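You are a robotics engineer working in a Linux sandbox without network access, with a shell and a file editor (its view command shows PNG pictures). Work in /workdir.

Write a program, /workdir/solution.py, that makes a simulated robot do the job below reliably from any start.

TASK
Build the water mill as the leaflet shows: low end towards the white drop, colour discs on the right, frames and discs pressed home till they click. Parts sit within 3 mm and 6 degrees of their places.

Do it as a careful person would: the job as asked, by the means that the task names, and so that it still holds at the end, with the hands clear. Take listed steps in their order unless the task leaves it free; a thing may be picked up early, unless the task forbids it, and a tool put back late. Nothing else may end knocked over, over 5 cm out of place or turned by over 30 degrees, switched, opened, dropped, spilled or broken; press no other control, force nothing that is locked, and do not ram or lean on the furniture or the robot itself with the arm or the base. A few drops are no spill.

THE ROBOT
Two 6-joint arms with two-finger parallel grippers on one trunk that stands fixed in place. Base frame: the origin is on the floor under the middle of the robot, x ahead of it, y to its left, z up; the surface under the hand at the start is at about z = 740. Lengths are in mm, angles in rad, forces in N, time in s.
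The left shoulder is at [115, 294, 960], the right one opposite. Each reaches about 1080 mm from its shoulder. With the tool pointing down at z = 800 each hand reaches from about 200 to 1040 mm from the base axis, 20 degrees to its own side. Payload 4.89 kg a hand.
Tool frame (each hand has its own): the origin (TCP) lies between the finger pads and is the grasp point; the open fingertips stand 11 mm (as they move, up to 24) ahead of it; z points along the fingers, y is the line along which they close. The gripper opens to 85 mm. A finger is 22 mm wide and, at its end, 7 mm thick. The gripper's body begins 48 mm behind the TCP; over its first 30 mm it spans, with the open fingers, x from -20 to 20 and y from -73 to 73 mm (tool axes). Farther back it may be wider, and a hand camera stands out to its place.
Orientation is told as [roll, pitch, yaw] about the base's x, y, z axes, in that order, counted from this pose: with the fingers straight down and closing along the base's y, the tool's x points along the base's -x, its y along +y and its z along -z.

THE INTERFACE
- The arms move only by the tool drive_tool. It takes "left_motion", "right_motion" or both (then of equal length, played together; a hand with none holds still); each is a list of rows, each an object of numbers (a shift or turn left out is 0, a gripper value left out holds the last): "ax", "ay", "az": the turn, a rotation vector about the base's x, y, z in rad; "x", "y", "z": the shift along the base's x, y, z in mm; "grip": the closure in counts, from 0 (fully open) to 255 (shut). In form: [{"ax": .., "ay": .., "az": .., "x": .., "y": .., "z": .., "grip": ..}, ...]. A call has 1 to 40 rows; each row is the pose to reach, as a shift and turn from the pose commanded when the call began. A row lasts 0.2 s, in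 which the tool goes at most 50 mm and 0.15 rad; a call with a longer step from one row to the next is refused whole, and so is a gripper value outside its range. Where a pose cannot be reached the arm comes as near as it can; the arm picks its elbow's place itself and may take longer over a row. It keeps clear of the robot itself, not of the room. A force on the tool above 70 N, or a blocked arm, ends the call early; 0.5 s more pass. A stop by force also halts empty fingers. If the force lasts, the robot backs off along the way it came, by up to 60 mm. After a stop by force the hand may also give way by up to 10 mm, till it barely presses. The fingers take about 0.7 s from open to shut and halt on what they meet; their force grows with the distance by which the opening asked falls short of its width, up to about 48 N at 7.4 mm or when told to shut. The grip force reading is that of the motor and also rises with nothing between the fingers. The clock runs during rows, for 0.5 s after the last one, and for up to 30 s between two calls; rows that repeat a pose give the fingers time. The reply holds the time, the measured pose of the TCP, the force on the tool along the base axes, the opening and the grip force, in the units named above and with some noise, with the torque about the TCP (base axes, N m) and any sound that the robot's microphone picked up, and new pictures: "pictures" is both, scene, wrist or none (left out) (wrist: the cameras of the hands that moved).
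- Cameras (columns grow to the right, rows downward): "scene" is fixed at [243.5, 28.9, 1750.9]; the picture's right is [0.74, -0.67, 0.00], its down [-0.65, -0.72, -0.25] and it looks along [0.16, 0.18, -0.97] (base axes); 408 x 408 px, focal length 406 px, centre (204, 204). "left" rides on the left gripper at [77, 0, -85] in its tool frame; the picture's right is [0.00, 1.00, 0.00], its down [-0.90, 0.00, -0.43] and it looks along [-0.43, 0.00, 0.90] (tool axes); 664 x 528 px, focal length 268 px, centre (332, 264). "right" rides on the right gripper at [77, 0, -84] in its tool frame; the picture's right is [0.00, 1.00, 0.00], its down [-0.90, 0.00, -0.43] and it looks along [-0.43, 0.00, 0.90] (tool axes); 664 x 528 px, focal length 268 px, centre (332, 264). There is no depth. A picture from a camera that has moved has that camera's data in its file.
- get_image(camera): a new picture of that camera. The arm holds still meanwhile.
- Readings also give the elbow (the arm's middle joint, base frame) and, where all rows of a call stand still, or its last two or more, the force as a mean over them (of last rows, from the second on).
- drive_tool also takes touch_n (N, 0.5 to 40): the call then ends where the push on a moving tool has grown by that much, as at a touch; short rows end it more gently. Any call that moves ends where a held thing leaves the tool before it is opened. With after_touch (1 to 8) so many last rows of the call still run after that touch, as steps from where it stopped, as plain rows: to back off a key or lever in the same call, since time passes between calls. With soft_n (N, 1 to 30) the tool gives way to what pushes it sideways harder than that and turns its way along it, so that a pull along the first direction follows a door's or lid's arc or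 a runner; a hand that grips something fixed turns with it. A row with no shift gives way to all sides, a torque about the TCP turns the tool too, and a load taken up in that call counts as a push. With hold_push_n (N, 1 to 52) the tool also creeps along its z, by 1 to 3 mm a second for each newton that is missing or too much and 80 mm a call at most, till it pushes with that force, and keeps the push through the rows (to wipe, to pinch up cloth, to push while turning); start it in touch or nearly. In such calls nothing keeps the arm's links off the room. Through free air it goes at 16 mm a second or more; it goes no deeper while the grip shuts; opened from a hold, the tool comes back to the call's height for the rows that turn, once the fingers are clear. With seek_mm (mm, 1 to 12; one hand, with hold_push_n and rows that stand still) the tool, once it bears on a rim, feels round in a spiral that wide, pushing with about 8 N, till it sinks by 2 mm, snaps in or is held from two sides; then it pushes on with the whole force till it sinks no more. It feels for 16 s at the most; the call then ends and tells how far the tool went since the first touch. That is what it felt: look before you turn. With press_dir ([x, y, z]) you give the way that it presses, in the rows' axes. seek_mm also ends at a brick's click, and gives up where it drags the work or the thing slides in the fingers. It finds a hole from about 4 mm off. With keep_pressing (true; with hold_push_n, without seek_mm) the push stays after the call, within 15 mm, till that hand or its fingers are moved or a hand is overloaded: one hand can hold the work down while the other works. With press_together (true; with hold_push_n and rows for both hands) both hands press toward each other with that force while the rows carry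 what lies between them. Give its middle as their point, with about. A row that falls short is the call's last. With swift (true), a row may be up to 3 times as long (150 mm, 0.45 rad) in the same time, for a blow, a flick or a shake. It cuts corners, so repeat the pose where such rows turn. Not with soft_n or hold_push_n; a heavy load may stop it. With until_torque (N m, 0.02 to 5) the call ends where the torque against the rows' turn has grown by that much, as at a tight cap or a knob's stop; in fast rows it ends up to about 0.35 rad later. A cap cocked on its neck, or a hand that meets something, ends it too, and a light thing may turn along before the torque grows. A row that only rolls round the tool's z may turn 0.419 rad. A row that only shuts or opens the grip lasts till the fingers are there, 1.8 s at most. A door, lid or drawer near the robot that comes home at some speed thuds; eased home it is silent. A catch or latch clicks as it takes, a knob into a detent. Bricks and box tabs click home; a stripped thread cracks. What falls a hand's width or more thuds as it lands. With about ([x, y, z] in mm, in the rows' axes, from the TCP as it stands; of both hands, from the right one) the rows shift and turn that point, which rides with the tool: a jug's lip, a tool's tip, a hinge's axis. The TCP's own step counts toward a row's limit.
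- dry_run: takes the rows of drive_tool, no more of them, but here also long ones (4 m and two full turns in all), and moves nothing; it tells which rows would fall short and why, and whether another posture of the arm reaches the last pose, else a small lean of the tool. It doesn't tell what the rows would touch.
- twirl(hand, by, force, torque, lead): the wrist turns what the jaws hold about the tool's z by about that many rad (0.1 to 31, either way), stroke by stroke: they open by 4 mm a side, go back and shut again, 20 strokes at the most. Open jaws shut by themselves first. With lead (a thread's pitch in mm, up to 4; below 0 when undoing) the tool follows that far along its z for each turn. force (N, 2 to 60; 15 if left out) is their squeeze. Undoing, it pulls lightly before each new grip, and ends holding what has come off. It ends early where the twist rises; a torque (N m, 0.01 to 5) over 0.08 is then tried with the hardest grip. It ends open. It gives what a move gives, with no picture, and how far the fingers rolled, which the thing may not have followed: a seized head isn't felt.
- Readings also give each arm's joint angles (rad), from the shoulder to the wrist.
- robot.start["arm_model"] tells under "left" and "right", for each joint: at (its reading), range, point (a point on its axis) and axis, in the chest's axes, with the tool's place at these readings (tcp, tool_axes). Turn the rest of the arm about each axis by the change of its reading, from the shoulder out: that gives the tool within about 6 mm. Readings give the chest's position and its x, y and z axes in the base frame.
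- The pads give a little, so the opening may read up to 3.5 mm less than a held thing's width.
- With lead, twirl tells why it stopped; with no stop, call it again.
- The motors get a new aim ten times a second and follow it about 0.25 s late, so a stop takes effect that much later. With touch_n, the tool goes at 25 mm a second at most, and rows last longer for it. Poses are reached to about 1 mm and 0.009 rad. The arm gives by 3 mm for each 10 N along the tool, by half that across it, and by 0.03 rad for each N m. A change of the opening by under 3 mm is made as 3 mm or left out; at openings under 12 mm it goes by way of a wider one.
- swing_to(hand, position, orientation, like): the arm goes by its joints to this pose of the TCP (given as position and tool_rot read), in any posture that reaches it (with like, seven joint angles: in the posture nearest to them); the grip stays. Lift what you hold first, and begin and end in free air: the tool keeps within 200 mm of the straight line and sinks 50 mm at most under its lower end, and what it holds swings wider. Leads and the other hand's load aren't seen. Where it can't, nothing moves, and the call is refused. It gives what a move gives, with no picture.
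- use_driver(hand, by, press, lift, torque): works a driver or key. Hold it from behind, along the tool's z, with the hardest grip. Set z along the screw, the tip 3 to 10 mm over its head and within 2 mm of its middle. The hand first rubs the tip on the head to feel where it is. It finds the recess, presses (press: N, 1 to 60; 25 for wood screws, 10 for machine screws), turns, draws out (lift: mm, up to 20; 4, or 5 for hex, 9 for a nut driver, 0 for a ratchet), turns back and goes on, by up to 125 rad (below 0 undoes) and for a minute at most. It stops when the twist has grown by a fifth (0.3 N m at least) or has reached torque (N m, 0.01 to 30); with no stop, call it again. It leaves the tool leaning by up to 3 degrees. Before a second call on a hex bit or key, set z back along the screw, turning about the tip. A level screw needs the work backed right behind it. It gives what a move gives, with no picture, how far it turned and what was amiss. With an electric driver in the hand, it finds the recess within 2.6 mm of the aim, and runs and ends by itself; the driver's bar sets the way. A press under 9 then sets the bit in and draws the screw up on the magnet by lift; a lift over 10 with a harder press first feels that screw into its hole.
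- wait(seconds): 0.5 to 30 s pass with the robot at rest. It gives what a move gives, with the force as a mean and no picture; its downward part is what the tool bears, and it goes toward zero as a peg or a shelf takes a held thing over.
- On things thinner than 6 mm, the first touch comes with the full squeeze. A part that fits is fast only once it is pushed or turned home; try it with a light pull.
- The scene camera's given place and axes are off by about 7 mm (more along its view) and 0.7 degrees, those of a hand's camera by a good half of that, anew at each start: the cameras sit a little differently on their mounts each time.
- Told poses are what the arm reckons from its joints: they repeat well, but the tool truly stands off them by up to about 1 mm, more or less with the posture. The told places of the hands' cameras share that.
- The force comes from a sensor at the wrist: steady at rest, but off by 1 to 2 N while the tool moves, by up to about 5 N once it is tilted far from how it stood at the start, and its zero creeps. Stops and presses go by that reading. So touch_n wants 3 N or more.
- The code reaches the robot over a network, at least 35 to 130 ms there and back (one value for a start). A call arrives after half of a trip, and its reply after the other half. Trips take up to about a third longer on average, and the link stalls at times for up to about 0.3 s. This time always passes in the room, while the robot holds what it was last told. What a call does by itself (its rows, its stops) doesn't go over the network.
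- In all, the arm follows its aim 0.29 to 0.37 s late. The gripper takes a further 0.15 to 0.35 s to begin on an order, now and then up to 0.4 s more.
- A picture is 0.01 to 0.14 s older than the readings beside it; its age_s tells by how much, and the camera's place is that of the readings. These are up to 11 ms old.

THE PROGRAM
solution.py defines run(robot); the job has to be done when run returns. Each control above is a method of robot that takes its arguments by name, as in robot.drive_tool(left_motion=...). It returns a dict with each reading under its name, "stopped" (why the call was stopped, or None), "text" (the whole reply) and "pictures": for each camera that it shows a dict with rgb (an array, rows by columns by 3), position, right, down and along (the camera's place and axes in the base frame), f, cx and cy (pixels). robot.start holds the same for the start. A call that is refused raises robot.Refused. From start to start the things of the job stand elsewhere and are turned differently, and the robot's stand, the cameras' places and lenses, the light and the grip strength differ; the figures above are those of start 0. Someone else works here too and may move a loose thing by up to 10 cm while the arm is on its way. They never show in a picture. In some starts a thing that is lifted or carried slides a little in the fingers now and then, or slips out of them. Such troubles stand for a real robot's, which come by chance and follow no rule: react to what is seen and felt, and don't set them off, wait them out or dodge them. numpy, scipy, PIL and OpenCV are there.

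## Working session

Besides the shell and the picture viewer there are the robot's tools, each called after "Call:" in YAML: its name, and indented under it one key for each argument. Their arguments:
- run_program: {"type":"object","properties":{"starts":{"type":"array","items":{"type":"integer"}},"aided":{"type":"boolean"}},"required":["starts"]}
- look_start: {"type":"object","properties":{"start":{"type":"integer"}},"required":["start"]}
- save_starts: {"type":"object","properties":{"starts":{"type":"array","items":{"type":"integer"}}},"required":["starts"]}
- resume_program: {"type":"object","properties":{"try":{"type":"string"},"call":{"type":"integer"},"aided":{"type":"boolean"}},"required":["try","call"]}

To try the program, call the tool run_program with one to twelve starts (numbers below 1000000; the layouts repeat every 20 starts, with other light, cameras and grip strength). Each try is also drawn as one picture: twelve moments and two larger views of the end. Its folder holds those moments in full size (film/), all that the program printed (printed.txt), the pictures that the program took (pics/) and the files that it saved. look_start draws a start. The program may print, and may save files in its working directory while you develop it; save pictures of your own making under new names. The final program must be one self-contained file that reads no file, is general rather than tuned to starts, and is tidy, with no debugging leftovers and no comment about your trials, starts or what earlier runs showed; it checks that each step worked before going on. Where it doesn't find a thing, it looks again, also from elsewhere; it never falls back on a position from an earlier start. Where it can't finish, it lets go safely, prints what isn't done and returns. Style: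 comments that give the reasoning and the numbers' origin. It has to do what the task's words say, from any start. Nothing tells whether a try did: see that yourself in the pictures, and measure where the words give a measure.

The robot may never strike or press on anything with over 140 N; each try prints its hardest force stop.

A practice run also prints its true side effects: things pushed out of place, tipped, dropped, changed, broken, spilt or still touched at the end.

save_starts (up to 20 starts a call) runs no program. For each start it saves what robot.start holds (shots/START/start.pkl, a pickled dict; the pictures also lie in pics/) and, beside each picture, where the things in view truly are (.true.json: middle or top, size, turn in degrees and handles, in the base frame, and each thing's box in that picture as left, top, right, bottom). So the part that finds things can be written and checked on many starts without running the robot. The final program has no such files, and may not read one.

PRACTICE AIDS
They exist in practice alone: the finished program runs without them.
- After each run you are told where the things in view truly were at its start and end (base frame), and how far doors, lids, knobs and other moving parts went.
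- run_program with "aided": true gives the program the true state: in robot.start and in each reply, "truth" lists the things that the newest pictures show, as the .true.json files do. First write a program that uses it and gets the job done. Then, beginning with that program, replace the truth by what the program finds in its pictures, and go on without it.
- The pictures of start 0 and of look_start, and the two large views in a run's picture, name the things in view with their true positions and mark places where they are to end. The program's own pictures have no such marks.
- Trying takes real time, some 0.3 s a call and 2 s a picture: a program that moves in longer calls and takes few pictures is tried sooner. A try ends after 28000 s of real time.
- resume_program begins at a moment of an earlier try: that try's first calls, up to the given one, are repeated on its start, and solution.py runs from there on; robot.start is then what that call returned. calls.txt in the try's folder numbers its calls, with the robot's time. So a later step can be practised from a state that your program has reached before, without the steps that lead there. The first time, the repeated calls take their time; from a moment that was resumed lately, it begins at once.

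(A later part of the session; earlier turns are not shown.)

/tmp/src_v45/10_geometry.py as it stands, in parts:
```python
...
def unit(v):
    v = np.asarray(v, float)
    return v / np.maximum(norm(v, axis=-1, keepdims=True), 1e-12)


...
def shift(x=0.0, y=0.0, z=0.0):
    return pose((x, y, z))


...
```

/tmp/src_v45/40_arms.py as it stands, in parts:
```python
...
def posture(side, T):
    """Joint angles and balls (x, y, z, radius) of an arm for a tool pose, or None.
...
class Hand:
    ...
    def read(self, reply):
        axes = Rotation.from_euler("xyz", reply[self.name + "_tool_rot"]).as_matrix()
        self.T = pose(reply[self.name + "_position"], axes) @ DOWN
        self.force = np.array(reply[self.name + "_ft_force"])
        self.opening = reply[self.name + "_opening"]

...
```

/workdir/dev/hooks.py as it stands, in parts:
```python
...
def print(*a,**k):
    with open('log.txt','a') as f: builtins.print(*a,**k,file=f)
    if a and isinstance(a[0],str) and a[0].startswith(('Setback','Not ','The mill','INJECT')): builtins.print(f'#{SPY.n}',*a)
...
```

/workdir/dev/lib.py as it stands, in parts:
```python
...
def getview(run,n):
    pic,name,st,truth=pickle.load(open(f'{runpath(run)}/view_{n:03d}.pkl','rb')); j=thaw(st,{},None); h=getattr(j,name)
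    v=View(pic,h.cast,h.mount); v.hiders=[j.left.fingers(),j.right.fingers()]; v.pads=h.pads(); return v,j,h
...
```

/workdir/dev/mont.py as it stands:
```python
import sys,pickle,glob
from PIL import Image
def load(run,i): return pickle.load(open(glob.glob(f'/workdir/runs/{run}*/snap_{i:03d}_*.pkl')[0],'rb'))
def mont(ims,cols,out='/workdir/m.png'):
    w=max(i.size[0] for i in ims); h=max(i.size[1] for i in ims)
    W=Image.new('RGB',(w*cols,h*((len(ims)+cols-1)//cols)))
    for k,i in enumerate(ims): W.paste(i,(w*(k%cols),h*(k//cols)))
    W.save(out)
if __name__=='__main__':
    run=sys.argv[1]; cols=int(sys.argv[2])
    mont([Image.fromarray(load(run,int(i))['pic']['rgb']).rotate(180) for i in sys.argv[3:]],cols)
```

Call:
run_program:
  starts: [66,67,68,69,70,71,72,73,74,75,76,77]

```text
start 66: the program ran to its end; ended at 561 s after 344 calls; force stops 0; side effects: none; picture: runs/046_start66/film.png
truly, at the start (base frame, mm): mill basin middle [750.0, 197.0, 753.0], turned -95.0 degrees; paddle wheel middle [895.0, -72.0, 787.0], turned 97.0 degrees; paddle wheel middle [795.0, -79.0, 787.0], turned 97.0 degrees; yellow bridge middle [779.0, 394.0, 773.0], turned 1.0 degrees; orange hopper middle [693.0, -12.0, 784.0], turned -86.0 degrees; hopper strainer middle [704.0, -142.0, 763.0], turned -83.0 degrees; side frame middle [778.0, 550.0, 836.0], turned -89.0 degrees; colour disc middle [637.0, 510.0, 753.0], turned -64.0 degrees; side frame middle [779.0, 493.0, 836.0], turned -89.0 degrees; colour disc middle [639.0, 410.0, 753.0], turned -39.0 degrees; wheel tray middle [803.0, -70.0, 753.0], turned -86.0 degrees; mini oven door middle [827.0, -511.0, 1053.0], turned to -0.0 degrees (shut 0.0, open 88.0)
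truly, at the end (base frame, mm): mill basin middle [753.0, 197.0, 753.0], turned -95.0 degrees; paddle wheel middle [782.0, 187.0, 891.0], turned 175.0 degrees; paddle wheel middle [712.0, 192.0, 816.0], turned -5.0 degrees; yellow bridge middle [786.0, 195.0, 936.0], turned -95.0 degrees; orange hopper middle [761.0, 197.0, 982.0], turned -95.0 degrees; hopper strainer middle [762.0, 197.0, 1020.0], turned -95.0 degrees; side frame middle [769.0, 248.0, 835.0], turned -95.0 degrees; colour disc middle [777.0, 123.0, 891.0], turned 175.0 degrees; side frame middle [761.0, 144.0, 835.0], turned -95.0 degrees; colour disc middle [707.0, 128.0, 816.0], turned 175.0 degrees
truly, parts that move: mini oven door turns from 0 (shut) to 88 (open) degrees: -0 at the start, -0 to -0 on the way, -0 at the end
#23 Setback: the frame has left the fingers.
#85 Setback: the frame has left the fingers.
#344 The mill is built.

start 67: the program ran to its end; ended at 213 s after 133 calls; force stops 0; side effects: none; picture: runs/046_start67/film.png
truly, at the start (base frame, mm): mill basin middle [491.0, 226.0, 753.0], turned -88.0 degrees; paddle wheel middle [538.0, -74.0, 787.0], turned 89.0 degrees; paddle wheel middle [438.0, -67.0, 787.0], turned 89.0 degrees; yellow bridge middle [528.0, 423.0, 773.0], turned -1.0 degrees; orange hopper middle [347.0, 12.0, 784.0], turned -94.0 degrees; hopper strainer middle [339.0, -118.0, 763.0], turned -91.0 degrees; side frame middle [532.0, 578.0, 836.0], turned -91.0 degrees; colour disc middle [390.0, 544.0, 753.0], turned -66.0 degrees; side frame middle [531.0, 521.0, 836.0], turned -91.0 degrees; colour disc middle [388.0, 444.0, 753.0], turned -41.0 degrees; water mill leaflet middle [822.0, 122.0, 873.0],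 turned -90.0 degrees; wheel tray middle [447.0, -60.0, 753.0], turned -94.0 degrees; frame tray middle [484.0, 487.0, 752.0], turned -91.0 degrees
truly, at the end (base frame, mm): mill basin middle [493.0, 226.0, 753.0], turned -88.0 degrees; paddle wheel middle [523.0, 219.0, 891.0], turned 2.0 degrees; paddle wheel middle [453.0, 216.0, 816.0], turned 2.0 degrees; yellow bridge middle [528.0, 423.0, 773.0], turned -1.0 degrees; orange hopper middle [347.0, 12.0, 784.0], turned -94.0 degrees; hopper strainer middle [339.0, -118.0, 763.0], turned -91.0 degrees; side frame middle [503.0, 278.0, 835.0], turned -88.0 degrees; colour disc middle [390.0, 544.0, 753.0], turned -66.0 degrees; side frame middle [507.0, 174.0, 835.0], turned -88.0 degrees; colour disc middle [389.0, 444.0, 753.0], turned -41.0 degrees; frame tray middle [484.0, 487.0, 752.0], turned -91.0 degrees; mini oven door middle [527.0, -511.0, 1053.0], turned to -0.0 degrees (shut 0.0, open 88.0)
truly, parts that move: mini oven door turns from 0 (shut) to 88 (open) degrees: -0 at the start, -0 to -0 on the way, -0 at the end
#129 Setback: there is no way to the lower disc's place.
#133 Setback: the hand finds no way to look from.
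#133 Setback: the hand finds no way to look from.
#133 Setback: the hand finds no way to look from.
#133 Setback: the hand finds no way to look from.
#133 Setback: the hand finds no way to look from.
#133 Setback: the hand finds no way to look from.
#133 Setback: the hand finds no way to look from.
#133 Setback: the hand finds no way to look from.
#133 Setback: the hand finds no way to look from.
#133 Setback: the hand finds no way to look from.
#133 Setback: the hand finds no way to look from.
#133 Not clear: the left hand has no way back.
#133 Not done: the lower disc is not in its place; the upper disc is not in its place; the bridge is not in its place; the hopper is not in its place; the strainer is not in its place.

start 68: the program ran to its end; ended at 466 s after 267 calls; force stops 0; side effects: none; picture: runs/046_start68/film.png
truly, at the start (base frame, mm): mill basin middle [450.0, 143.0, 753.0], turned -87.0 degrees; paddle wheel middle [566.0, -122.0, 787.0], turned 96.0 degrees; paddle wheel middle [466.0, -127.0, 787.0], turned 96.0 degrees; yellow bridge middle [564.0, 346.0, 773.0], turned 1.0 degrees; orange hopper middle [365.0, -59.0, 784.0], turned -87.0 degrees; hopper strainer middle [374.0, -189.0, 763.0], turned -84.0 degrees; side frame middle [564.0, 502.0, 836.0], turned -89.0 degrees; colour disc middle [422.0, 463.0, 753.0], turned -64.0 degrees; side frame middle [565.0, 445.0, 836.0], turned -89.0 degrees; colour disc middle [424.0, 363.0, 753.0], turned -39.0 degrees; frame tray middle [518.0, 409.0, 752.0], turned -89.0 degrees; wheel tray middle [473.0, -119.0, 753.0], turned -87.0 degrees; water mill leaflet middle [801.0, 109.0, 873.0], turned -88.0 degrees
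truly, at the end (base frame, mm): mill basin middle [453.0, 146.0, 753.0], turned -87.0 degrees; paddle wheel middle [483.0, 141.0, 891.0], turned -177.0 degrees; paddle wheel middle [413.0, 137.0, 816.0], turned 3.0 degrees; yellow bridge middle [486.0, 149.0, 936.0], turned -87.0 degrees; orange hopper middle [461.0, 148.0, 982.0], turned -88.0 degrees; hopper strainer middle [462.0, 148.0, 1020.0], turned -88.0 degrees; side frame middle [462.0, 199.0, 835.0], turned -87.0 degrees; colour disc middle [486.0, 76.0, 891.0], turned -177.0 degrees; side frame middle [467.0, 95.0, 835.0], turned -87.0 degrees; colour disc middle [417.0, 73.0, 816.0], turned -177.0 degrees; mini oven door middle [527.0, -561.0, 1053.0], turned to -0.0 degrees (shut 0.0, open 88.0); frame tray middle [518.0, 409.0, 752.0], turned -89.0 degrees
truly, parts that move: mini oven door turns from 0 (shut) to 88 (open) degrees: -0 at the start, -0 to -0 on the way, -0 at the end
#267 The mill is built.

start 69: the program ran to its end; ended at 484 s after 291 calls; force stops 0; side effects: none; picture: runs/046_start69/film.png
truly, at the start (base frame, mm): mill basin middle [526.0, 151.0, 753.0], turned -91.0 degrees; paddle wheel middle [586.0, -109.0, 787.0], turned 95.0 degrees; paddle wheel middle [486.0, -112.0, 787.0], turned 95.0 degrees; yellow bridge middle [566.0, 369.0, 773.0], turned 4.0 degrees; orange hopper middle [387.0, -42.0, 784.0], turned -88.0 degrees; hopper strainer middle [392.0, -172.0, 763.0], turned -85.0 degrees; side frame middle [556.0, 525.0, 836.0], turned -86.0 degrees; colour disc middle [417.0, 477.0, 753.0], turned -61.0 degrees; side frame middle [560.0, 468.0, 836.0], turned -86.0 degrees; colour disc middle [425.0, 377.0, 753.0], turned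 -36.0 degrees; frame tray middle [516.0, 429.0, 752.0], turned -86.0 degrees; wheel tray middle [493.0, -104.0, 753.0], turned -88.0 degrees; water mill leaflet middle [864.0, 171.0, 873.0], turned -94.0 degrees
truly, at the end (base frame, mm): mill basin middle [529.0, 151.0, 753.0], turned -91.0 degrees; paddle wheel middle [559.0, 144.0, 891.0], turned -1.0 degrees; paddle wheel middle [489.0, 145.0, 816.0], turned -1.0 degrees; yellow bridge middle [562.0, 151.0, 936.0], turned -91.0 degrees; orange hopper middle [538.0, 153.0, 982.0], turned -91.0 degrees; hopper strainer middle [538.0, 153.0, 1020.0], turned -91.0 degrees; side frame middle [542.0, 203.0, 835.0], turned -91.0 degrees; colour disc middle [558.0, 79.0, 891.0], turned 179.0 degrees; side frame middle [540.0, 99.0, 835.0], turned -91.0 degrees; colour disc middle [488.0, 80.0, 816.0], turned 179.0 degrees; mini oven door middle [577.0, -561.0, 1053.0], turned to -0.0 degrees (shut 0.0, open 88.0); frame tray middle [516.0, 429.0, 752.0], turned -86.0 degrees
truly, parts that move: mini oven door turns from 0 (shut) to 88 (open) degrees: -0 at the start, -0 to -0 on the way, -0 at the end
#167 Setback: the disc could not be grasped.
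#291 The mill is built.

start 70: the program ran to its end; ended at 483 s after 284 calls; force stops 0; side effects: none; picture: runs/046_start70/film.png
truly, at the start (base frame, mm): mill basin middle [604.0, 153.0, 753.0], turned -88.0 degrees; paddle wheel middle [677.0, -124.0, 787.0], turned 89.0 degrees; paddle wheel middle [577.0, -116.0, 787.0], turned 89.0 degrees; yellow bridge middle [635.0, 351.0, 773.0], turned 0.0 degrees; orange hopper middle [486.0, -36.0, 784.0], turned -94.0 degrees; hopper strainer middle [478.0, -166.0, 763.0], turned -91.0 degrees; side frame middle [636.0, 507.0, 836.0], turned -90.0 degrees; colour disc middle [494.0, 469.0, 753.0], turned -65.0 degrees; side frame middle [636.0, 450.0, 836.0], turned -90.0 degrees; colour disc middle [495.0, 369.0, 753.0], turned -40.0 degrees; frame tray middle [590.0, 414.0, 752.0], turned -90.0 degrees; wheel tray middle [585.0, -109.0, 753.0], turned -94.0 degrees
truly, at the end (base frame, mm): mill basin middle [607.0, 153.0, 753.0], turned -88.0 degrees; paddle wheel middle [637.0, 147.0, 891.0], turned -178.0 degrees; paddle wheel middle [567.0, 144.0, 816.0], turned 2.0 degrees; yellow bridge middle [640.0, 155.0, 936.0], turned -88.0 degrees; orange hopper middle [615.0, 155.0, 982.0], turned -88.0 degrees; hopper strainer middle [616.0, 154.0, 1020.0], turned -88.0 degrees; side frame middle [617.0, 206.0, 835.0], turned -88.0 degrees; colour disc middle [639.0, 82.0, 891.0], turned -178.0 degrees; side frame middle [621.0, 102.0, 835.0], turned -88.0 degrees; colour disc middle [570.0, 80.0, 816.0], turned -178.0 degrees; mini oven door middle [677.0, -561.0, 1053.0], turned to -0.0 degrees (shut 0.0, open 88.0)
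truly, parts that move: mini oven door turns from 0 (shut) to 88 (open) degrees: -0 at the start, -0 to -0 on the way, -0 at the end
#233 Setback: the strainer is not where it was.
#284 The mill is built.

start 71: the program ran to its end; ended at 483 s after 281 calls; force stops 0; side effects: none; picture: runs/046_start71/film.png
truly, at the start (base frame, mm): mill basin middle [616.0, 354.0, 753.0], turned -89.0 degrees; paddle wheel middle [747.0, 70.0, 787.0], turned 88.0 degrees; paddle wheel middle [647.0, 81.0, 787.0], turned 88.0 degrees; yellow bridge middle [621.0, 555.0, 773.0], turned -2.0 degrees; orange hopper middle [558.0, 163.0, 784.0], turned -96.0 degrees; hopper strainer middle [547.0, 34.0, 763.0], turned -93.0 degrees; side frame middle [627.0, 710.0, 836.0], turned -92.0 degrees; colour disc middle [484.0, 677.0, 753.0], turned -67.0 degrees; side frame middle [626.0, 653.0, 836.0], turned -92.0 degrees; colour disc middle [482.0, 577.0, 753.0], turned -42.0 degrees; frame tray middle [578.0, 620.0, 752.0], turned -92.0 degrees; wheel tray middle [656.0, 88.0, 753.0], turned -96.0 degrees
truly, at the end (base frame, mm): mill basin middle [618.0, 355.0, 753.0], turned -88.0 degrees; paddle wheel middle [649.0, 349.0, 891.0], turned 2.0 degrees; paddle wheel middle [578.0, 346.0, 816.0], turned 2.0 degrees; yellow bridge middle [651.0, 357.0, 936.0], turned -88.0 degrees; orange hopper middle [626.0, 356.0, 982.0], turned 92.0 degrees; hopper strainer middle [627.0, 356.0, 1020.0], turned -88.0 degrees; side frame middle [628.0, 408.0, 835.0], turned -88.0 degrees; colour disc middle [651.0, 285.0, 891.0], turned -178.0 degrees; side frame middle [633.0, 304.0, 835.0], turned -88.0 degrees; colour disc middle [581.0, 281.0, 816.0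], turned -178.0 degrees; mini oven door middle [677.0, -361.0, 1053.0], turned to -0.0 degrees (shut 0.0, open 88.0)
truly, parts that move: mini oven door turns from 0 (shut) to 88 (open) degrees: -0 at the start, -0 to -0 on the way, -0 at the end
#281 The mill is built.

start 72: the program ran to its end; ended at 444 s after 259 calls; force stops 0; side effects: none; picture: runs/046_start72/film.png
truly, at the start (base frame, mm): mill basin middle [560.0, 207.0, 753.0], turned -94.0 degrees; paddle wheel middle [583.0, -75.0, 787.0], turned 96.0 degrees; paddle wheel middle [483.0, -80.0, 787.0], turned 96.0 degrees; yellow bridge middle [582.0, 426.0, 773.0], turned 1.0 degrees; orange hopper middle [382.0, -12.0, 784.0], turned -87.0 degrees; hopper strainer middle [391.0, -142.0, 763.0], turned -84.0 degrees; side frame middle [581.0, 582.0, 836.0], turned -89.0 degrees; colour disc middle [439.0, 542.0, 753.0], turned -64.0 degrees; side frame middle [582.0, 525.0, 836.0], turned -89.0 degrees; colour disc middle [442.0, 442.0, 753.0], turned -39.0 degrees; wheel tray middle [490.0, -72.0, 753.0], turned -87.0 degrees; frame tray middle [536.0, 489.0, 752.0], turned -89.0 degrees; water mill leaflet middle [842.0, 141.0, 873.0], turned -100.0 degrees
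truly, at the end (base frame, mm): mill basin middle [563.0, 207.0, 753.0], turned -94.0 degrees; paddle wheel middle [591.0, 197.0, 891.0], turned -4.0 degrees; paddle wheel middle [522.0, 202.0, 816.0], turned -4.0 degrees; yellow bridge middle [595.0, 205.0, 936.0], turned -94.0 degrees; orange hopper middle [570.0, 207.0, 982.0], turned 86.0 degrees; hopper strainer middle [571.0, 207.0, 1020.0], turned -94.0 degrees; side frame middle [578.0, 258.0, 835.0], turned -94.0 degrees; colour disc middle [587.0, 133.0, 891.0], turned 176.0 degrees; side frame middle [571.0, 154.0, 835.0], turned -94.0 degrees; colour disc middle [518.0, 138.0, 816.0], turned 176.0 degrees; mini oven door middle [577.0, -511.0, 1053.0], turned to -0.0 degrees (shut 0.0, open 88.0)
truly, parts that move: mini oven door turns from 0 (shut) to 88 (open) degrees: -0 at the start, -0 to -0 on the way, -0 at the end
#259 The mill is built.

start 73: the program ran to its end; ended at 485 s after 291 calls; force stops 0; side effects: none; picture: runs/046_start73/film.png
truly, at the start (base frame, mm): mill basin middle [638.0, 358.0, 753.0], turned -83.0 degrees; paddle wheel middle [695.0, 87.0, 787.0], turned 94.0 degrees; paddle wheel middle [595.0, 86.0, 787.0], turned 94.0 degrees; yellow bridge middle [638.0, 576.0, 773.0], turned 0.0 degrees; orange hopper middle [497.0, 158.0, 784.0], turned -89.0 degrees; hopper strainer middle [501.0, 28.0, 763.0], turned -86.0 degrees; side frame middle [639.0, 732.0, 836.0], turned -90.0 degrees; colour disc middle [497.0, 694.0, 753.0], turned -65.0 degrees; side frame middle [639.0, 675.0, 836.0], turned -90.0 degrees; colour disc middle [498.0, 594.0, 753.0], turned -40.0 degrees; wheel tray middle [603.0, 94.0, 753.0], turned -89.0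 degrees; frame tray middle [593.0, 640.0, 752.0], turned -90.0 degrees
truly, at the end (base frame, mm): mill basin middle [640.0, 357.0, 753.0], turned -82.0 degrees; paddle wheel middle [670.0, 353.0, 891.0], turned 8.0 degrees; paddle wheel middle [601.0, 343.0, 816.0], turned 8.0 degrees; yellow bridge middle [672.0, 362.0, 936.0], turned -82.0 degrees; orange hopper middle [647.0, 358.0, 982.0], turned -81.0 degrees; hopper strainer middle [648.0, 359.0, 1020.0], turned -81.0 degrees; side frame middle [644.0, 410.0, 835.0], turned -82.0 degrees; colour disc middle [680.0, 290.0, 891.0], turned -172.0 degrees; side frame middle [660.0, 307.0, 835.0], turned -82.0 degrees; colour disc middle [611.0, 279.0, 816.0], turned -172.0 degrees; mini oven door middle [677.0, -361.0, 1053.0], turned to -0.0 degrees (shut 0.0, open 88.0)
truly, parts that move: mini oven door turns from 0 (shut) to 88 (open) degrees: -0 at the start, -0 to -0 on the way, -0 at the end
#169 Setback: the disc could not be grasped.
#291 The mill is built.

start 74: the program ran to its end; ended at 460 s after 264 calls; force stops 0; side effects: none; picture: runs/046_start74/film.png
truly, at the start (base frame, mm): mill basin middle [735.0, 357.0, 753.0], turned -93.0 degrees; paddle wheel middle [769.0, 92.0, 787.0], turned 95.0 degrees; paddle wheel middle [669.0, 90.0, 787.0], turned 95.0 degrees; yellow bridge middle [751.0, 548.0, 773.0], turned -1.0 degrees; orange hopper middle [570.0, 160.0, 784.0], turned -89.0 degrees; hopper strainer middle [575.0, 31.0, 763.0], turned -86.0 degrees; side frame middle [755.0, 704.0, 836.0], turned -91.0 degrees; colour disc middle [612.0, 669.0, 753.0], turned -66.0 degrees; side frame middle [754.0, 647.0, 836.0], turned -91.0 degrees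; colour disc middle [611.0, 569.0, 753.0], turned -41.0 degrees; wheel tray middle [676.0, 98.0, 753.0], turned -89.0 degrees; mini oven door middle [777.0, -361.0, 1053.0], turned to -0.0 degrees (shut 0.0, open 88.0)
truly, at the end (base frame, mm): mill basin middle [739.0, 356.0, 753.0], turned -92.0 degrees; paddle wheel middle [768.0, 347.0, 891.0], turned -2.0 degrees; paddle wheel middle [699.0, 350.0, 816.0], turned -2.0 degrees; yellow bridge middle [772.0, 356.0, 936.0], turned -92.0 degrees; orange hopper middle [747.0, 357.0, 982.0], turned 88.0 degrees; hopper strainer middle [747.0, 357.0, 1020.0], turned -92.0 degrees; side frame middle [753.0, 408.0, 835.0], turned -92.0 degrees; colour disc middle [766.0, 283.0, 891.0], turned 178.0 degrees; side frame middle [750.0, 304.0, 835.0], turned -92.0 degrees; colour disc middle [696.0, 285.0, 816.0], turned 178.0 degrees
truly, parts that move: mini oven door turns from 0 (shut) to 88 (open) degrees: -0 at the start, -0 to -0 on the way, -0 at the end
#264 The mill is built.

start 75: the program ran to its end; ended at 527 s after 283 calls; force stops 0; side effects: none; picture: runs/046_start75/film.png
truly, at the start (base frame, mm): mill basin middle [687.0, 301.0, 753.0], turned -83.0 degrees; paddle wheel middle [714.0, 22.0, 787.0], turned 94.0 degrees; paddle wheel middle [614.0, 21.0, 787.0], turned 94.0 degrees; yellow bridge middle [716.0, 510.0, 773.0], turned 3.0 degrees; orange hopper middle [516.0, 93.0, 784.0], turned -89.0 degrees; hopper strainer middle [520.0, -37.0, 763.0], turned -86.0 degrees; side frame middle [708.0, 666.0, 836.0], turned -87.0 degrees; colour disc middle [569.0, 620.0, 753.0], turned -62.0 degrees; side frame middle [712.0, 609.0, 836.0], turned -87.0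 degrees; colour disc middle [575.0, 521.0, 753.0], turned -37.0 degrees; wheel tray middle [622.0, 29.0, 753.0], turned -89.0 degrees; frame tray middle [667.0, 571.0, 752.0], turned -87.0 degrees
truly, at the end (base frame, mm): mill basin middle [691.0, 302.0, 753.0], turned -83.0 degrees; paddle wheel middle [722.0, 297.0, 891.0], turned -173.0 degrees; paddle wheel middle [652.0, 289.0, 816.0], turned 7.0 degrees; yellow bridge middle [723.0, 306.0, 936.0], turned -83.0 degrees; orange hopper middle [698.0, 303.0, 982.0], turned -83.0 degrees; hopper strainer middle [699.0, 303.0, 1020.0], turned -83.0 degrees; side frame middle [697.0, 355.0, 835.0], turned -83.0 degrees; colour disc middle [729.0, 233.0, 891.0], turned -173.0 degrees; side frame middle [710.0, 252.0, 835.0], turned -83.0 degrees; colour disc middle [660.0, 225.0, 816.0], turned -173.0 degrees; mini oven door middle [727.0, -411.0, 1053.0], turned to -0.0 degrees (shut 0.0, open 88.0)
truly, parts that move: mini oven door turns from 0 (shut) to 88 (open) degrees: -0 at the start, -0 to -0 on the way, -0 at the end
#231 Setback: the strainer is not where it was.
#283 The mill is built.

start 76: the program ran to its end; ended at 510 s after 296 calls; force stops 0; side effects: none; picture: runs/046_start76/film.png
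truly, at the start (base frame, mm): mill basin middle [555.0, 205.0, 753.0], turned -87.0 degrees; paddle wheel middle [658.0, -64.0, 787.0], turned 98.0 degrees; paddle wheel middle [558.0, -71.0, 787.0], turned 98.0 degrees; yellow bridge middle [608.0, 406.0, 773.0], turned -1.0 degrees; orange hopper middle [456.0, -6.0, 784.0], turned -86.0 degrees; hopper strainer middle [467.0, -135.0, 763.0], turned -83.0 degrees; side frame middle [611.0, 562.0, 836.0], turned -91.0 degrees; colour disc middle [469.0, 527.0, 753.0], turned -66.0 degrees; side frame middle [611.0, 505.0, 836.0], turned -91.0 degrees; colour disc middle [468.0, 427.0, 753.0], turned -41.0 degrees; wheel tray middle [565.0, -63.0, 753.0], turned -86.0 degrees; frame tray middle [563.0, 471.0, 752.0], turned -91.0 degrees
truly, at the end (base frame, mm): mill basin middle [558.0, 203.0, 753.0], turned -87.0 degrees; paddle wheel middle [588.0, 196.0, 891.0], turned 3.0 degrees; paddle wheel middle [519.0, 193.0, 816.0], turned 3.0 degrees; yellow bridge middle [591.0, 205.0, 936.0], turned -87.0 degrees; orange hopper middle [566.0, 204.0, 982.0], turned 93.0 degrees; hopper strainer middle [566.0, 204.0, 1020.0], turned -87.0 degrees; side frame middle [567.0, 256.0, 835.0], turned -87.0 degrees; colour disc middle [591.0, 132.0, 891.0], turned 3.0 degrees; side frame middle [573.0, 152.0, 835.0], turned -87.0 degrees; colour disc middle [523.0, 128.0, 816.0], turned -177.0 degrees; mini oven door middle [627.0, -511.0, 1053.0], turned to -0.0 degrees (shut 0.0, open 88.0)
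truly, parts that move: mini oven door turns from 0 (shut) to 88 (open) degrees: -0 at the start, -0 to -0 on the way, -0 at the end
#245 Setback: the strainer is not where it was.
#296 The mill is built.

start 77: the program ran to its end; ended at 462 s after 263 calls; force stops 0; side effects: none; picture: runs/046_start77/film.png
truly, at the start (base frame, mm): mill basin middle [418.0, 255.0, 753.0], turned -90.0 degrees; paddle wheel middle [503.0, -18.0, 787.0], turned 90.0 degrees; paddle wheel middle [404.0, -12.0, 787.0], turned 90.0 degrees; yellow bridge middle [456.0, 465.0, 773.0], turned 7.0 degrees; orange hopper middle [311.0, 66.0, 784.0], turned -93.0 degrees; hopper strainer middle [305.0, -64.0, 763.0], turned -90.0 degrees; side frame middle [440.0, 620.0, 836.0], turned -83.0 degrees; colour disc middle [303.0, 567.0, 753.0], turned -58.0 degrees; side frame middle [447.0, 564.0, 836.0], turned -83.0 degrees; colour disc middle [315.0, 468.0, 753.0], turned -33.0 degrees; wheel tray middle [412.0, -5.0, 753.0], turned -93.0 degrees; frame tray middle [404.0, 524.0, 752.0], turned -83.0 degrees; water mill leaflet middle [724.0, 327.0, 873.0], turned -84.0 degrees
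truly, at the end (base frame, mm): mill basin middle [424.0, 256.0, 753.0], turned -91.0 degrees; paddle wheel middle [454.0, 248.0, 891.0], turned 179.0 degrees; paddle wheel middle [383.0, 249.0, 816.0], turned 179.0 degrees; yellow bridge middle [457.0, 256.0, 936.0], turned -91.0 degrees; orange hopper middle [432.0, 257.0, 982.0], turned 89.0 degrees; hopper strainer middle [432.0, 257.0, 1020.0], turned -91.0 degrees; side frame middle [436.0, 308.0, 835.0], turned -91.0 degrees; colour disc middle [453.0, 183.0, 891.0], turned -1.0 degrees; side frame middle [435.0, 204.0, 835.0], turned -91.0 degrees; colour disc middle [382.0, 185.0, 816.0], turned -1.0 degrees; mini oven door middle [477.0, -461.0, 1053.0], turned to -0.0 degrees (shut 0.0, open 88.0); frame tray middle [404.0, 524.0, 752.0], turned -83.0 degrees; top drawer middle [526.0, -521.0, 787.0], slid to 0.0 (shut 0.0, open 475.0)
truly, parts that move: mini oven door turns from 0 (shut) to 88 (open) degrees: -0 at the start, -0 to -0 on the way, -0 at the end; top drawer slides from 0 (shut) to 475 (open) mm: 0 at the start, 0 to 0 on the way, 0 at the end
#263 The mill is built.
```

```bash
cd /workdir && sed -n '/===== lower disc/,$p' runs/046_start67/log.txt | cut -c1-200 | head -40; echo; sed -n '/===== upper disc/,/Setback/p' runs/046_start69/log.txt | cut -c1-170| head -40;  echo; sed -n '/===== upper disc/,/Setback/p' runs/046_start73/log.txt | cut -c1-170| head -40
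```

```text
===== lower disc cpu 22
#116 t188.9 l 20r g63  p[388.5, 433.9, 812.8] F[4.3, -0.5, -2.2] M[0.24, 0.33, 0.54] o64.7  
#117 t189.8 l 1r g63  p[388.7, 433.9, 812.7] F[4.4, -0.4, -2.2] M[0.23, 0.34, 0.55] o64.7  
#118 look left
   fit disc sup 0.98 n 83 dx [ 0.19  0.92 -0.32] [-0.02 -0.   12.9 ] -> [388.8 444.4 744.7] [-0.02 -0.   12.27]
#120 t191.2 l 2r g63  p[388.2, 434.9, 811.4] F[4.7, 0.2, -2.5] M[0.23, 0.34, 0.6] o64.7  
#121 look left
   fit disc sup 0.98 n 84 dx [ 0.05 -0.05 -0.05] [-0.01  0.    7.21] -> [388.8 444.4 745. ] [-0.01  0.   19.47]
#123 t192.9 l 3r g63  p[386.5, 433.0, 810.8] F[4.5, 0.1, -2.1] M[0.22, 0.24, 0.57] o64.7  
#124 look left
   fit disc sup 0.99 n 82 dx [-0.34 -0.14 -0.01] [-0.01  0.01 -3.04] -> [388.6 444.1 745. ] [-0.01  0.01 16.44]
#125 t194.1 l 2r  p[386.3, 432.9, 801.2] F[4.4, 0.2, -1.8] M[0.17, 0.22, 0.55] o64.7  
#126 t196.3 l 8r {'touch_n': 8} p[386.2, 433.1, 766.1] F[4.5, 1.0, -1.8] M[0.1, 0.23, 0.54] o64.7  
#127 t198.4 l 2r g255  p[386.1, 433.0, 766.1] F[4.2, 0.7, -1.7] M[0.11, 0.21, 0.52] o48.0  
   TAKE disc [388.6 444.1 745. ] [-0.01  0.01 16.44] lean in part 61 dir [ 0.44  0.76 -0.48] world [ 0.21  0.85 -0.48] w48.0
#128 t200.0 l 5r  p[386.0, 432.6, 790.9] F[4.5, 0.2, -3.1] M[0.3, 0.19, 0.55] o48.0  
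#129 t201.2 l 3r  p[386.1, 433.0, 766.0] F[4.5, -0.1, -2.2] M[0.21, 0.23, 0.58] o48.0  
Setback: there is no way to the lower disc's place.
#130 t208.7 l 2r {'touch_n': 4} p[386.1, 433.0, 766.0] F[5.0, 0.4, -1.2] M[0.22, 0.21, 0.55] o48.0 stopped in row 2 (left hand): the force on the tool changed by as much as was asked; the commanded po
#131 t210.2 l 2r g75  p[386.0, 433.0, 766.0] F[4.2, 0.6, -2.0] M[0.16, 0.22, 0.52] o60.8  
#132 t211.8 l 5r  p[385.8, 432.8, 811.0] F[5.4, 0.5, -4.1] M[0.42, 0.22, 0.65] o60.8  
#133 t213.3 l 4r  p[385.9, 432.7, 766.0] F[4.1, 0.4, -1.7] M[0.14, 0.21, 0.53] o60.8  
Setback: the hand finds no way to look from.
Setback: the hand finds no way to look from.
Setback: the hand finds no way to look from.
Setback: the hand finds no way to look from.
Setback: the hand finds no way to look from.
Setback: the hand finds no way to look from.
Setback: the hand finds no way to look from.
Setback: the hand finds no way to look from.
Setback: the hand finds no way to look from.
Setback: the hand finds no way to look from.
Setback: the hand finds no way to look from.
Not clear: the left hand has no way back.
Not done: the lower disc is not in its place; the upper disc is not in its place; the bridge is not in its place; the hopper is not in its place; the strainer is not in its place.

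===== upper disc cpu 28
#154 t265.0 l 13r g63  p[414.2, 465.2, 812.6] F[0.4, 0.5, 0.9] M[-0.2, -0.05, 0.11] o63.6  
#155 look left
   fit disc sup 0.91 n 91 dx [ 4.08  1.44 -0.04] [-0.02 -0.01  8.25] -> [417.7 476.2 745. ] [-0.02 -0.01 10.94]
#157 t266.8 l 3r g63  p[419.6, 467.2, 812.0] F[-0.5, 1.1, 2.0] M[-0.36, -0.18, 0.06] o63.6  
#158 look left
   fit disc sup 0.96 n 80 dx [-0.08  0.52 -0.21] [-0.02  0.   17.11] -> [417.5 476.7 744.8] [-0.01  0.01 28.05]
#160 t268.4 l 2r g63  p[419.7, 467.3, 811.9] F[0.3, 1.4, 1.1] M[-0.28, -0.09, 0.14] o63.6  
#161 look left
   fit disc sup 1.00 n 81 dx [ 0.03 -0.08 -0.03] [-0.   -0.    7.42] -> [417.6 476.6 745. ] [-0.   -0.   35.47]
#163 t270.0 l 2r g63  p[421.3, 467.6, 812.0] F[0.5, 1.8, 1.6] M[-0.34, -0.11, 0.23] o63.6  
#164 look left
   fit disc sup 0.97 n 80 dx [ 0.24  0.22 -0.14] [ -0.01   0.   -12.08] -> [417.7 476.9 744.9] [-0.01 -0.   23.39]
#166 t271.6 l 2r g63  p[421.5, 467.7, 811.9] F[0.5, 1.0, 1.2] M[-0.26, -0.09, 0.19] o63.6  
#167 look left
   fit disc sup 1.00 n 82 dx [ 0.06 -0.   -0.5 ] [ -0.03  -0.   -12.58] -> [417.7 477.  744.5] [-0.03 -0.01 10.81]
Setback: the disc could not be grasped.
===== upper disc cpu 37
#179 t292.2 l 2r g63  p[530.5, 183.9, 1052.5] F[0.1, 0.7, 0.7] M[-0.15, -0.01, 0.02] o64.3  
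#180 t296.9 l 20r g63  p[430.0, 431.5, 844.6] F[0.1, 1.6, 1.6] M[-0.36, -0.1, 0.07] o64.3  
#181 t298.4 l 4r g63  p[415.1, 469.2, 812.1] F[0.6, 0.6, 1.9] M[-0.32, -0.06, 0.15] o64.3  
#182 look left
   fit disc sup 0.91 n 92 dx [ 2.97 -2.01 -0.03] [-0.02 -0.01  6.5 ] -> [417.6 476.4 745. ] [-0.02 -0.01 10.88]
#184 t300.0 l 2r g63  p[419.7, 467.0, 812.8] F[0.0, 1.3, 1.0] M[-0.26, -0.09, 0.1] o64.3  
#185 look left
   fit disc sup 0.94 n 82 dx [-0.11  0.19 -0.61] [ -0.03   0.   -17.93] -> [417.5 476.6 744.4] [-0.03 -0.   -7.04]
#187 t302.0 l 4r g63  p[416.9, 467.4, 811.8] F[0.0, 1.6, 1.4] M[-0.32, -0.09, 0.01] o64.3  
#188 look left
   fit disc sup 0.99 n 80 dx [ 0.08 -0.29 -0.01] [-0.   -0.    4.66] -> [417.5 476.3 745. ] [-0.   -0.   -2.39]
#189 t303.4 l 2r  p[417.1, 467.1, 802.4] F[0.2, 1.6, 2.6] M[-0.49, -0.06, 0.08] o64.3  
#190 t305.5 l 7r {'touch_n': 8} p[417.0, 466.8, 767.6] F[0.6, 1.5, 1.7] M[-0.38, -0.02, 0.1] o64.3  
#191 t307.6 l 2r g255  p[416.8, 466.7, 767.6] F[0.6, 1.5, 2.1] M[-0.43, -0.03, 0.11] o47.9  
   TAKE disc [417.5 476.3 745. ] [-0.   -0.   -2.39] lean in part 55 dir [ 0.    0.82 -0.57] world [ 0.03  0.82 -0.57] w48.0
#192 t309.3 l 5r  p[417.0, 467.2, 792.5] F[0.0, 0.8, 1.0] M[-0.27, -0.06, 0.03] o47.9  
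#194 t314.6 l 20r  p[491.6, 238.6, 978.6] F[0.5, 1.9, 1.2] M[-0.36, -0.01, 0.08] o47.9  
#195 t318.7 l 17r  p[559.7, 30.1, 898.4] F[0.4, 0.8, 1.5] M[-0.24, 0.0, 0.07] o47.9  
#196 look left
   fit disc sup 0.97 n 76 dx [ 0.67 -0.83  1.3 ] [ 0.1  -2.34 -0.18] -> [560.4  53.3 888.2] [-92.24   0.13 179.56]
   fit basin sup 0.92 n 528 dx [-1.98  0.1  -0.22] [-0.11  0.02  0.4 ] -> [528.8 151.3 739.8] [-0.11  0.02 -0.35]
#197 t320.6 l 2r  p[558.1, 45.7, 901.8] F[0.5, 1.1, 0.9] M[-0.24, 0.04, 0.06] o47.9  

===== upper disc cpu 28
#156 t266.2 l 13r g63  p[494.0, 684.0, 812.4] F[3.4, 0.4, -0.1] M[-0.03, 0.26, 0.4] o64.8  
#157 look left
   fit disc sup 0.91 n 82 dx [ 4.32 -0.22 -0.05] [-0.   -0.    9.07] -> [497.8 693.5 745. ] [-0.   -0.   12.22]
#159 t267.9 l 3r g63  p[499.8, 684.4, 813.3] F[3.0, -0.1, -0.1] M[-0.01, 0.24, 0.34] o64.8  
#160 look left
   fit disc sup 1.00 n 82 dx [-0.1   0.01 -0.03] [-0.01  0.   -7.02] -> [497.7 693.5 745. ] [-0.01  0.    5.2 ]
#162 t269.4 l 2r g63  p[498.9, 683.9, 812.7] F[3.7, 0.3, 0.4] M[-0.09, 0.29, 0.46] o64.8  
#163 look left
   fit disc sup 0.96 n 81 dx [ 0.08 -0.09 -0.04] [-0.01 -0.    7.95] -> [497.8 693.4 745. ] [-0.01 -0.   13.15]
#165 t270.9 l 2r g63  p[499.8, 684.3, 812.9] F[3.5, 0.2, 0.3] M[-0.07, 0.28, 0.4] o64.8  
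#166 look left
   fit disc sup 0.98 n 81 dx [-0.01  0.22 -0.28] [ -0.02   0.   -17.39] -> [497.7 693.6 744.7] [-0.02 -0.   -4.24]
#168 t272.8 l 4r g63  p[496.9, 684.5, 811.8] F[2.9, 0.8, -0.3] M[-0.02, 0.2, 0.33] o64.8  
#169 look left
   fit disc sup 0.98 n 82 dx [ 0.06 -0.13 -0.04] [-0.01 -0.    7.92] -> [497.8 693.5 745. ] [-0.01 -0.    3.67]
Setback: the disc could not be grasped.
===== upper disc cpu 36
#181 t294.1 l 2r g63  p[638.7, 391.0, 1052.9] F[1.6, 0.5, 0.1] M[-0.08, 0.2, 0.09] o64.3  
#182 t298.8 l 20r g63  p[517.5, 635.8, 852.3] F[2.7, 0.4, -0.2] M[-0.01, 0.19, 0.3] o64.3  
#183 t300.5 l 5r g63  p[494.0, 684.3, 812.3] F[2.8, 0.2, 0.2] M[-0.04, 0.2, 0.34] o64.3  
#184 look left
   fit disc sup 0.96 n 82 dx [ 2.98  0.07 -0.03] [-0.01  0.    6.58] -> [497.5 693.6 745. ] [-0.01  0.    1.75]
#186 t301.9 l 2r g63  p[498.4, 684.2, 812.1] F[2.8, 0.5, -0.3] M[-0.03, 0.21, 0.35] o64.3  
#187 look left
   fit disc sup 0.95 n 82 dx [ 0.16 -0.   -0.02] [-0.01 -0.    5.48] -> [497.7 693.6 745. ] [-0.01 -0.    7.23]
#188 t303.3 l 2r  p[499.1, 684.1, 802.9] F[3.1, 0.7, 0.4] M[-0.13, 0.25, 0.39] o64.3  
#189 t305.6 l 8r {'touch_n': 8} p[499.3, 684.4, 767.4] F[3.5, 0.1, 0.2] M[-0.02, 0.29, 0.42] o64.3  
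#190 t307.9 l 2r g255  p[499.3, 684.3, 767.4] F[3.2, 0.0, 0.6] M[-0.07, 0.26, 0.39] o47.6  
   TAKE disc [497.7 693.6 745. ] [-0.01 -0.    7.23] lean in part 55 dir [ 0.    0.82 -0.57] world [-0.1   0.81 -0.57] w48.0
#191 t309.6 l 5r  p[499.0, 684.1, 792.2] F[3.2, 0.1, -0.7] M[0.03, 0.25, 0.36] o47.6  
#193 t314.9 l 20r  p[597.7, 454.5, 979.5] F[2.8, 0.6, 0.0] M[-0.1, 0.29, 0.29] o47.6  
#194 t319.0 l 17r  p[687.5, 243.3, 899.4] F[2.2, 0.3, 0.0] M[-0.06, 0.26, 0.19] o47.6  
#195 look left
   fit disc sup 0.99 n 72 dx [-0.15  0.    2.26] [-0.28 -1.63 -0.39] -> [684.3 267.2 888.9] [ -91.71    0.14 -171.34]
   fit basin sup 0.92 n 518 dx [-1.21  0.16 -0.15] [-0.1  -0.07 -0.19] -> [639.7 358.4 739.8] [-0.1  -0.07  8.31]
#196 t320.8 l 2r  p[684.3, 257.1, 902.2] F[2.2, 0.0, -0.1] M[-0.01, 0.24, 0.16] o47.6  
#197 look left
   fit disc sup 0.99 n 74 dx [0.25 0.2  0.  ] [-0.06 -0.07 -0.01] -> [681.2 280.5 890.9] [ -90.12    0.13 -171.79]
   fit basin sup 0.91 n 527 dx [ 0.24 -0.15 -0.12] [-0.03 -0.07 -0.24] -> [639.9 358.3 739.9] [-0.03 -0.07  8.08]
```

```bash
cd /workdir && python3 - <<'EOF'
exec(open('dev/lib.py').read())
v,j,h=getview('46_67',124)
import inspect
def raw(side,T):
    base, z = np.array([60, -420 * side, 960.0]), T[:3, 2]
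    wrist = T[:3, 3] - 241.8 * z
    x, y = (wrist - base)[:2]; r=np.hypot(x,y)
    yaw = np.arctan2(y, x) - side * np.arcsin(134 / np.hypot(x, y))
    ahead = np.array([np.cos(yaw), np.sin(yaw), 0]); left = np.array([-ahead[1], ahead[0], 0])
    inward, link = side * left, unit(np.cross(z, left))
    fe = wrist - 100 * link - 127 * inward
    x, y = (fe - base) @ ahead, fe[2] - base[2]
    return r,(x * x + y * y - 425 ** 2 - 392 ** 2) / (2 * 425 * 392), z@left
for dz in (0,-20,-45): print(dz,raw(-1,shift(z=dz)@h.aim), posture(-1,shift(z=dz)@h.aim) and posture(-1,shift(z=dz)@h.aim)[0])
st=pickle.load(open('shots/7/start.pkl','rb')); print([ (k['range']) for k in st['arm_model']['left']['joints']] if 'joints' in st['arm_model']['left'] else st['arm_model']['left'])
EOF
```

```text
0 (np.float64(347.78420157543377), np.float64(-0.8542150968118843), np.float64(0.8744934213442764)) [ 0.19947703  0.54653252  2.59483563  3.11321903  2.63518675 -1.53896694]
-20 (np.float64(347.78420157543377), np.float64(-0.8495441514132372), np.float64(0.8744934213442764)) [ 0.19947703  0.6363443   2.58591688  3.19411206  2.63518675 -1.53896694]
-45 (np.float64(347.78420157543377), np.float64(-0.8403291191247121), np.float64(0.8744934213442764)) [ 0.19947703  0.74550594  2.56868641  3.28604323  2.63518675 -1.53896694]
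{'at': [-0.67632, -0.42185, 0.0, 2.045, 1.62403, 1.57115, -0.67701], 'range': [[-2.96706, 2.96706], [-1.65806, 1.95477], [0.0, 0.0], [0.03491, 2.86234], [-1.15192, 4.76475], [-2.96706, 2.96706], [-3.05433, 3.05433]], 'point': [[60.0, 420.0, 0.0], [146.4, 312.4, 0.0], [146.4, 312.4, 0.0], [-71.3, 305.6, 387.7], [234.0, 550.7, 367.2], [313.5, 451.6, 367.2], [391.5, 514.3, 267.3]], 'axis': [[0.0, 0.0, -1.0], [-0.626, 0.7798, 0.0], [0.0, 0.0, 0.0], [-0.626, 0.7798, 0.0], [0.626, -0.7798, 0.0], [0.7798, 0.626, 0.0009], [-0.0005, -0.0008, 1.0]], 'slides': [False, False, False, False, False, False, False], 'tcp': [391.6, 514.4, 125.3], 'tool_axes': [[-1.0, 0.0007, -0.0005], [0.0007, 1.0, 0.0008], [0.0005, 0.0008, -1.0]]}
```

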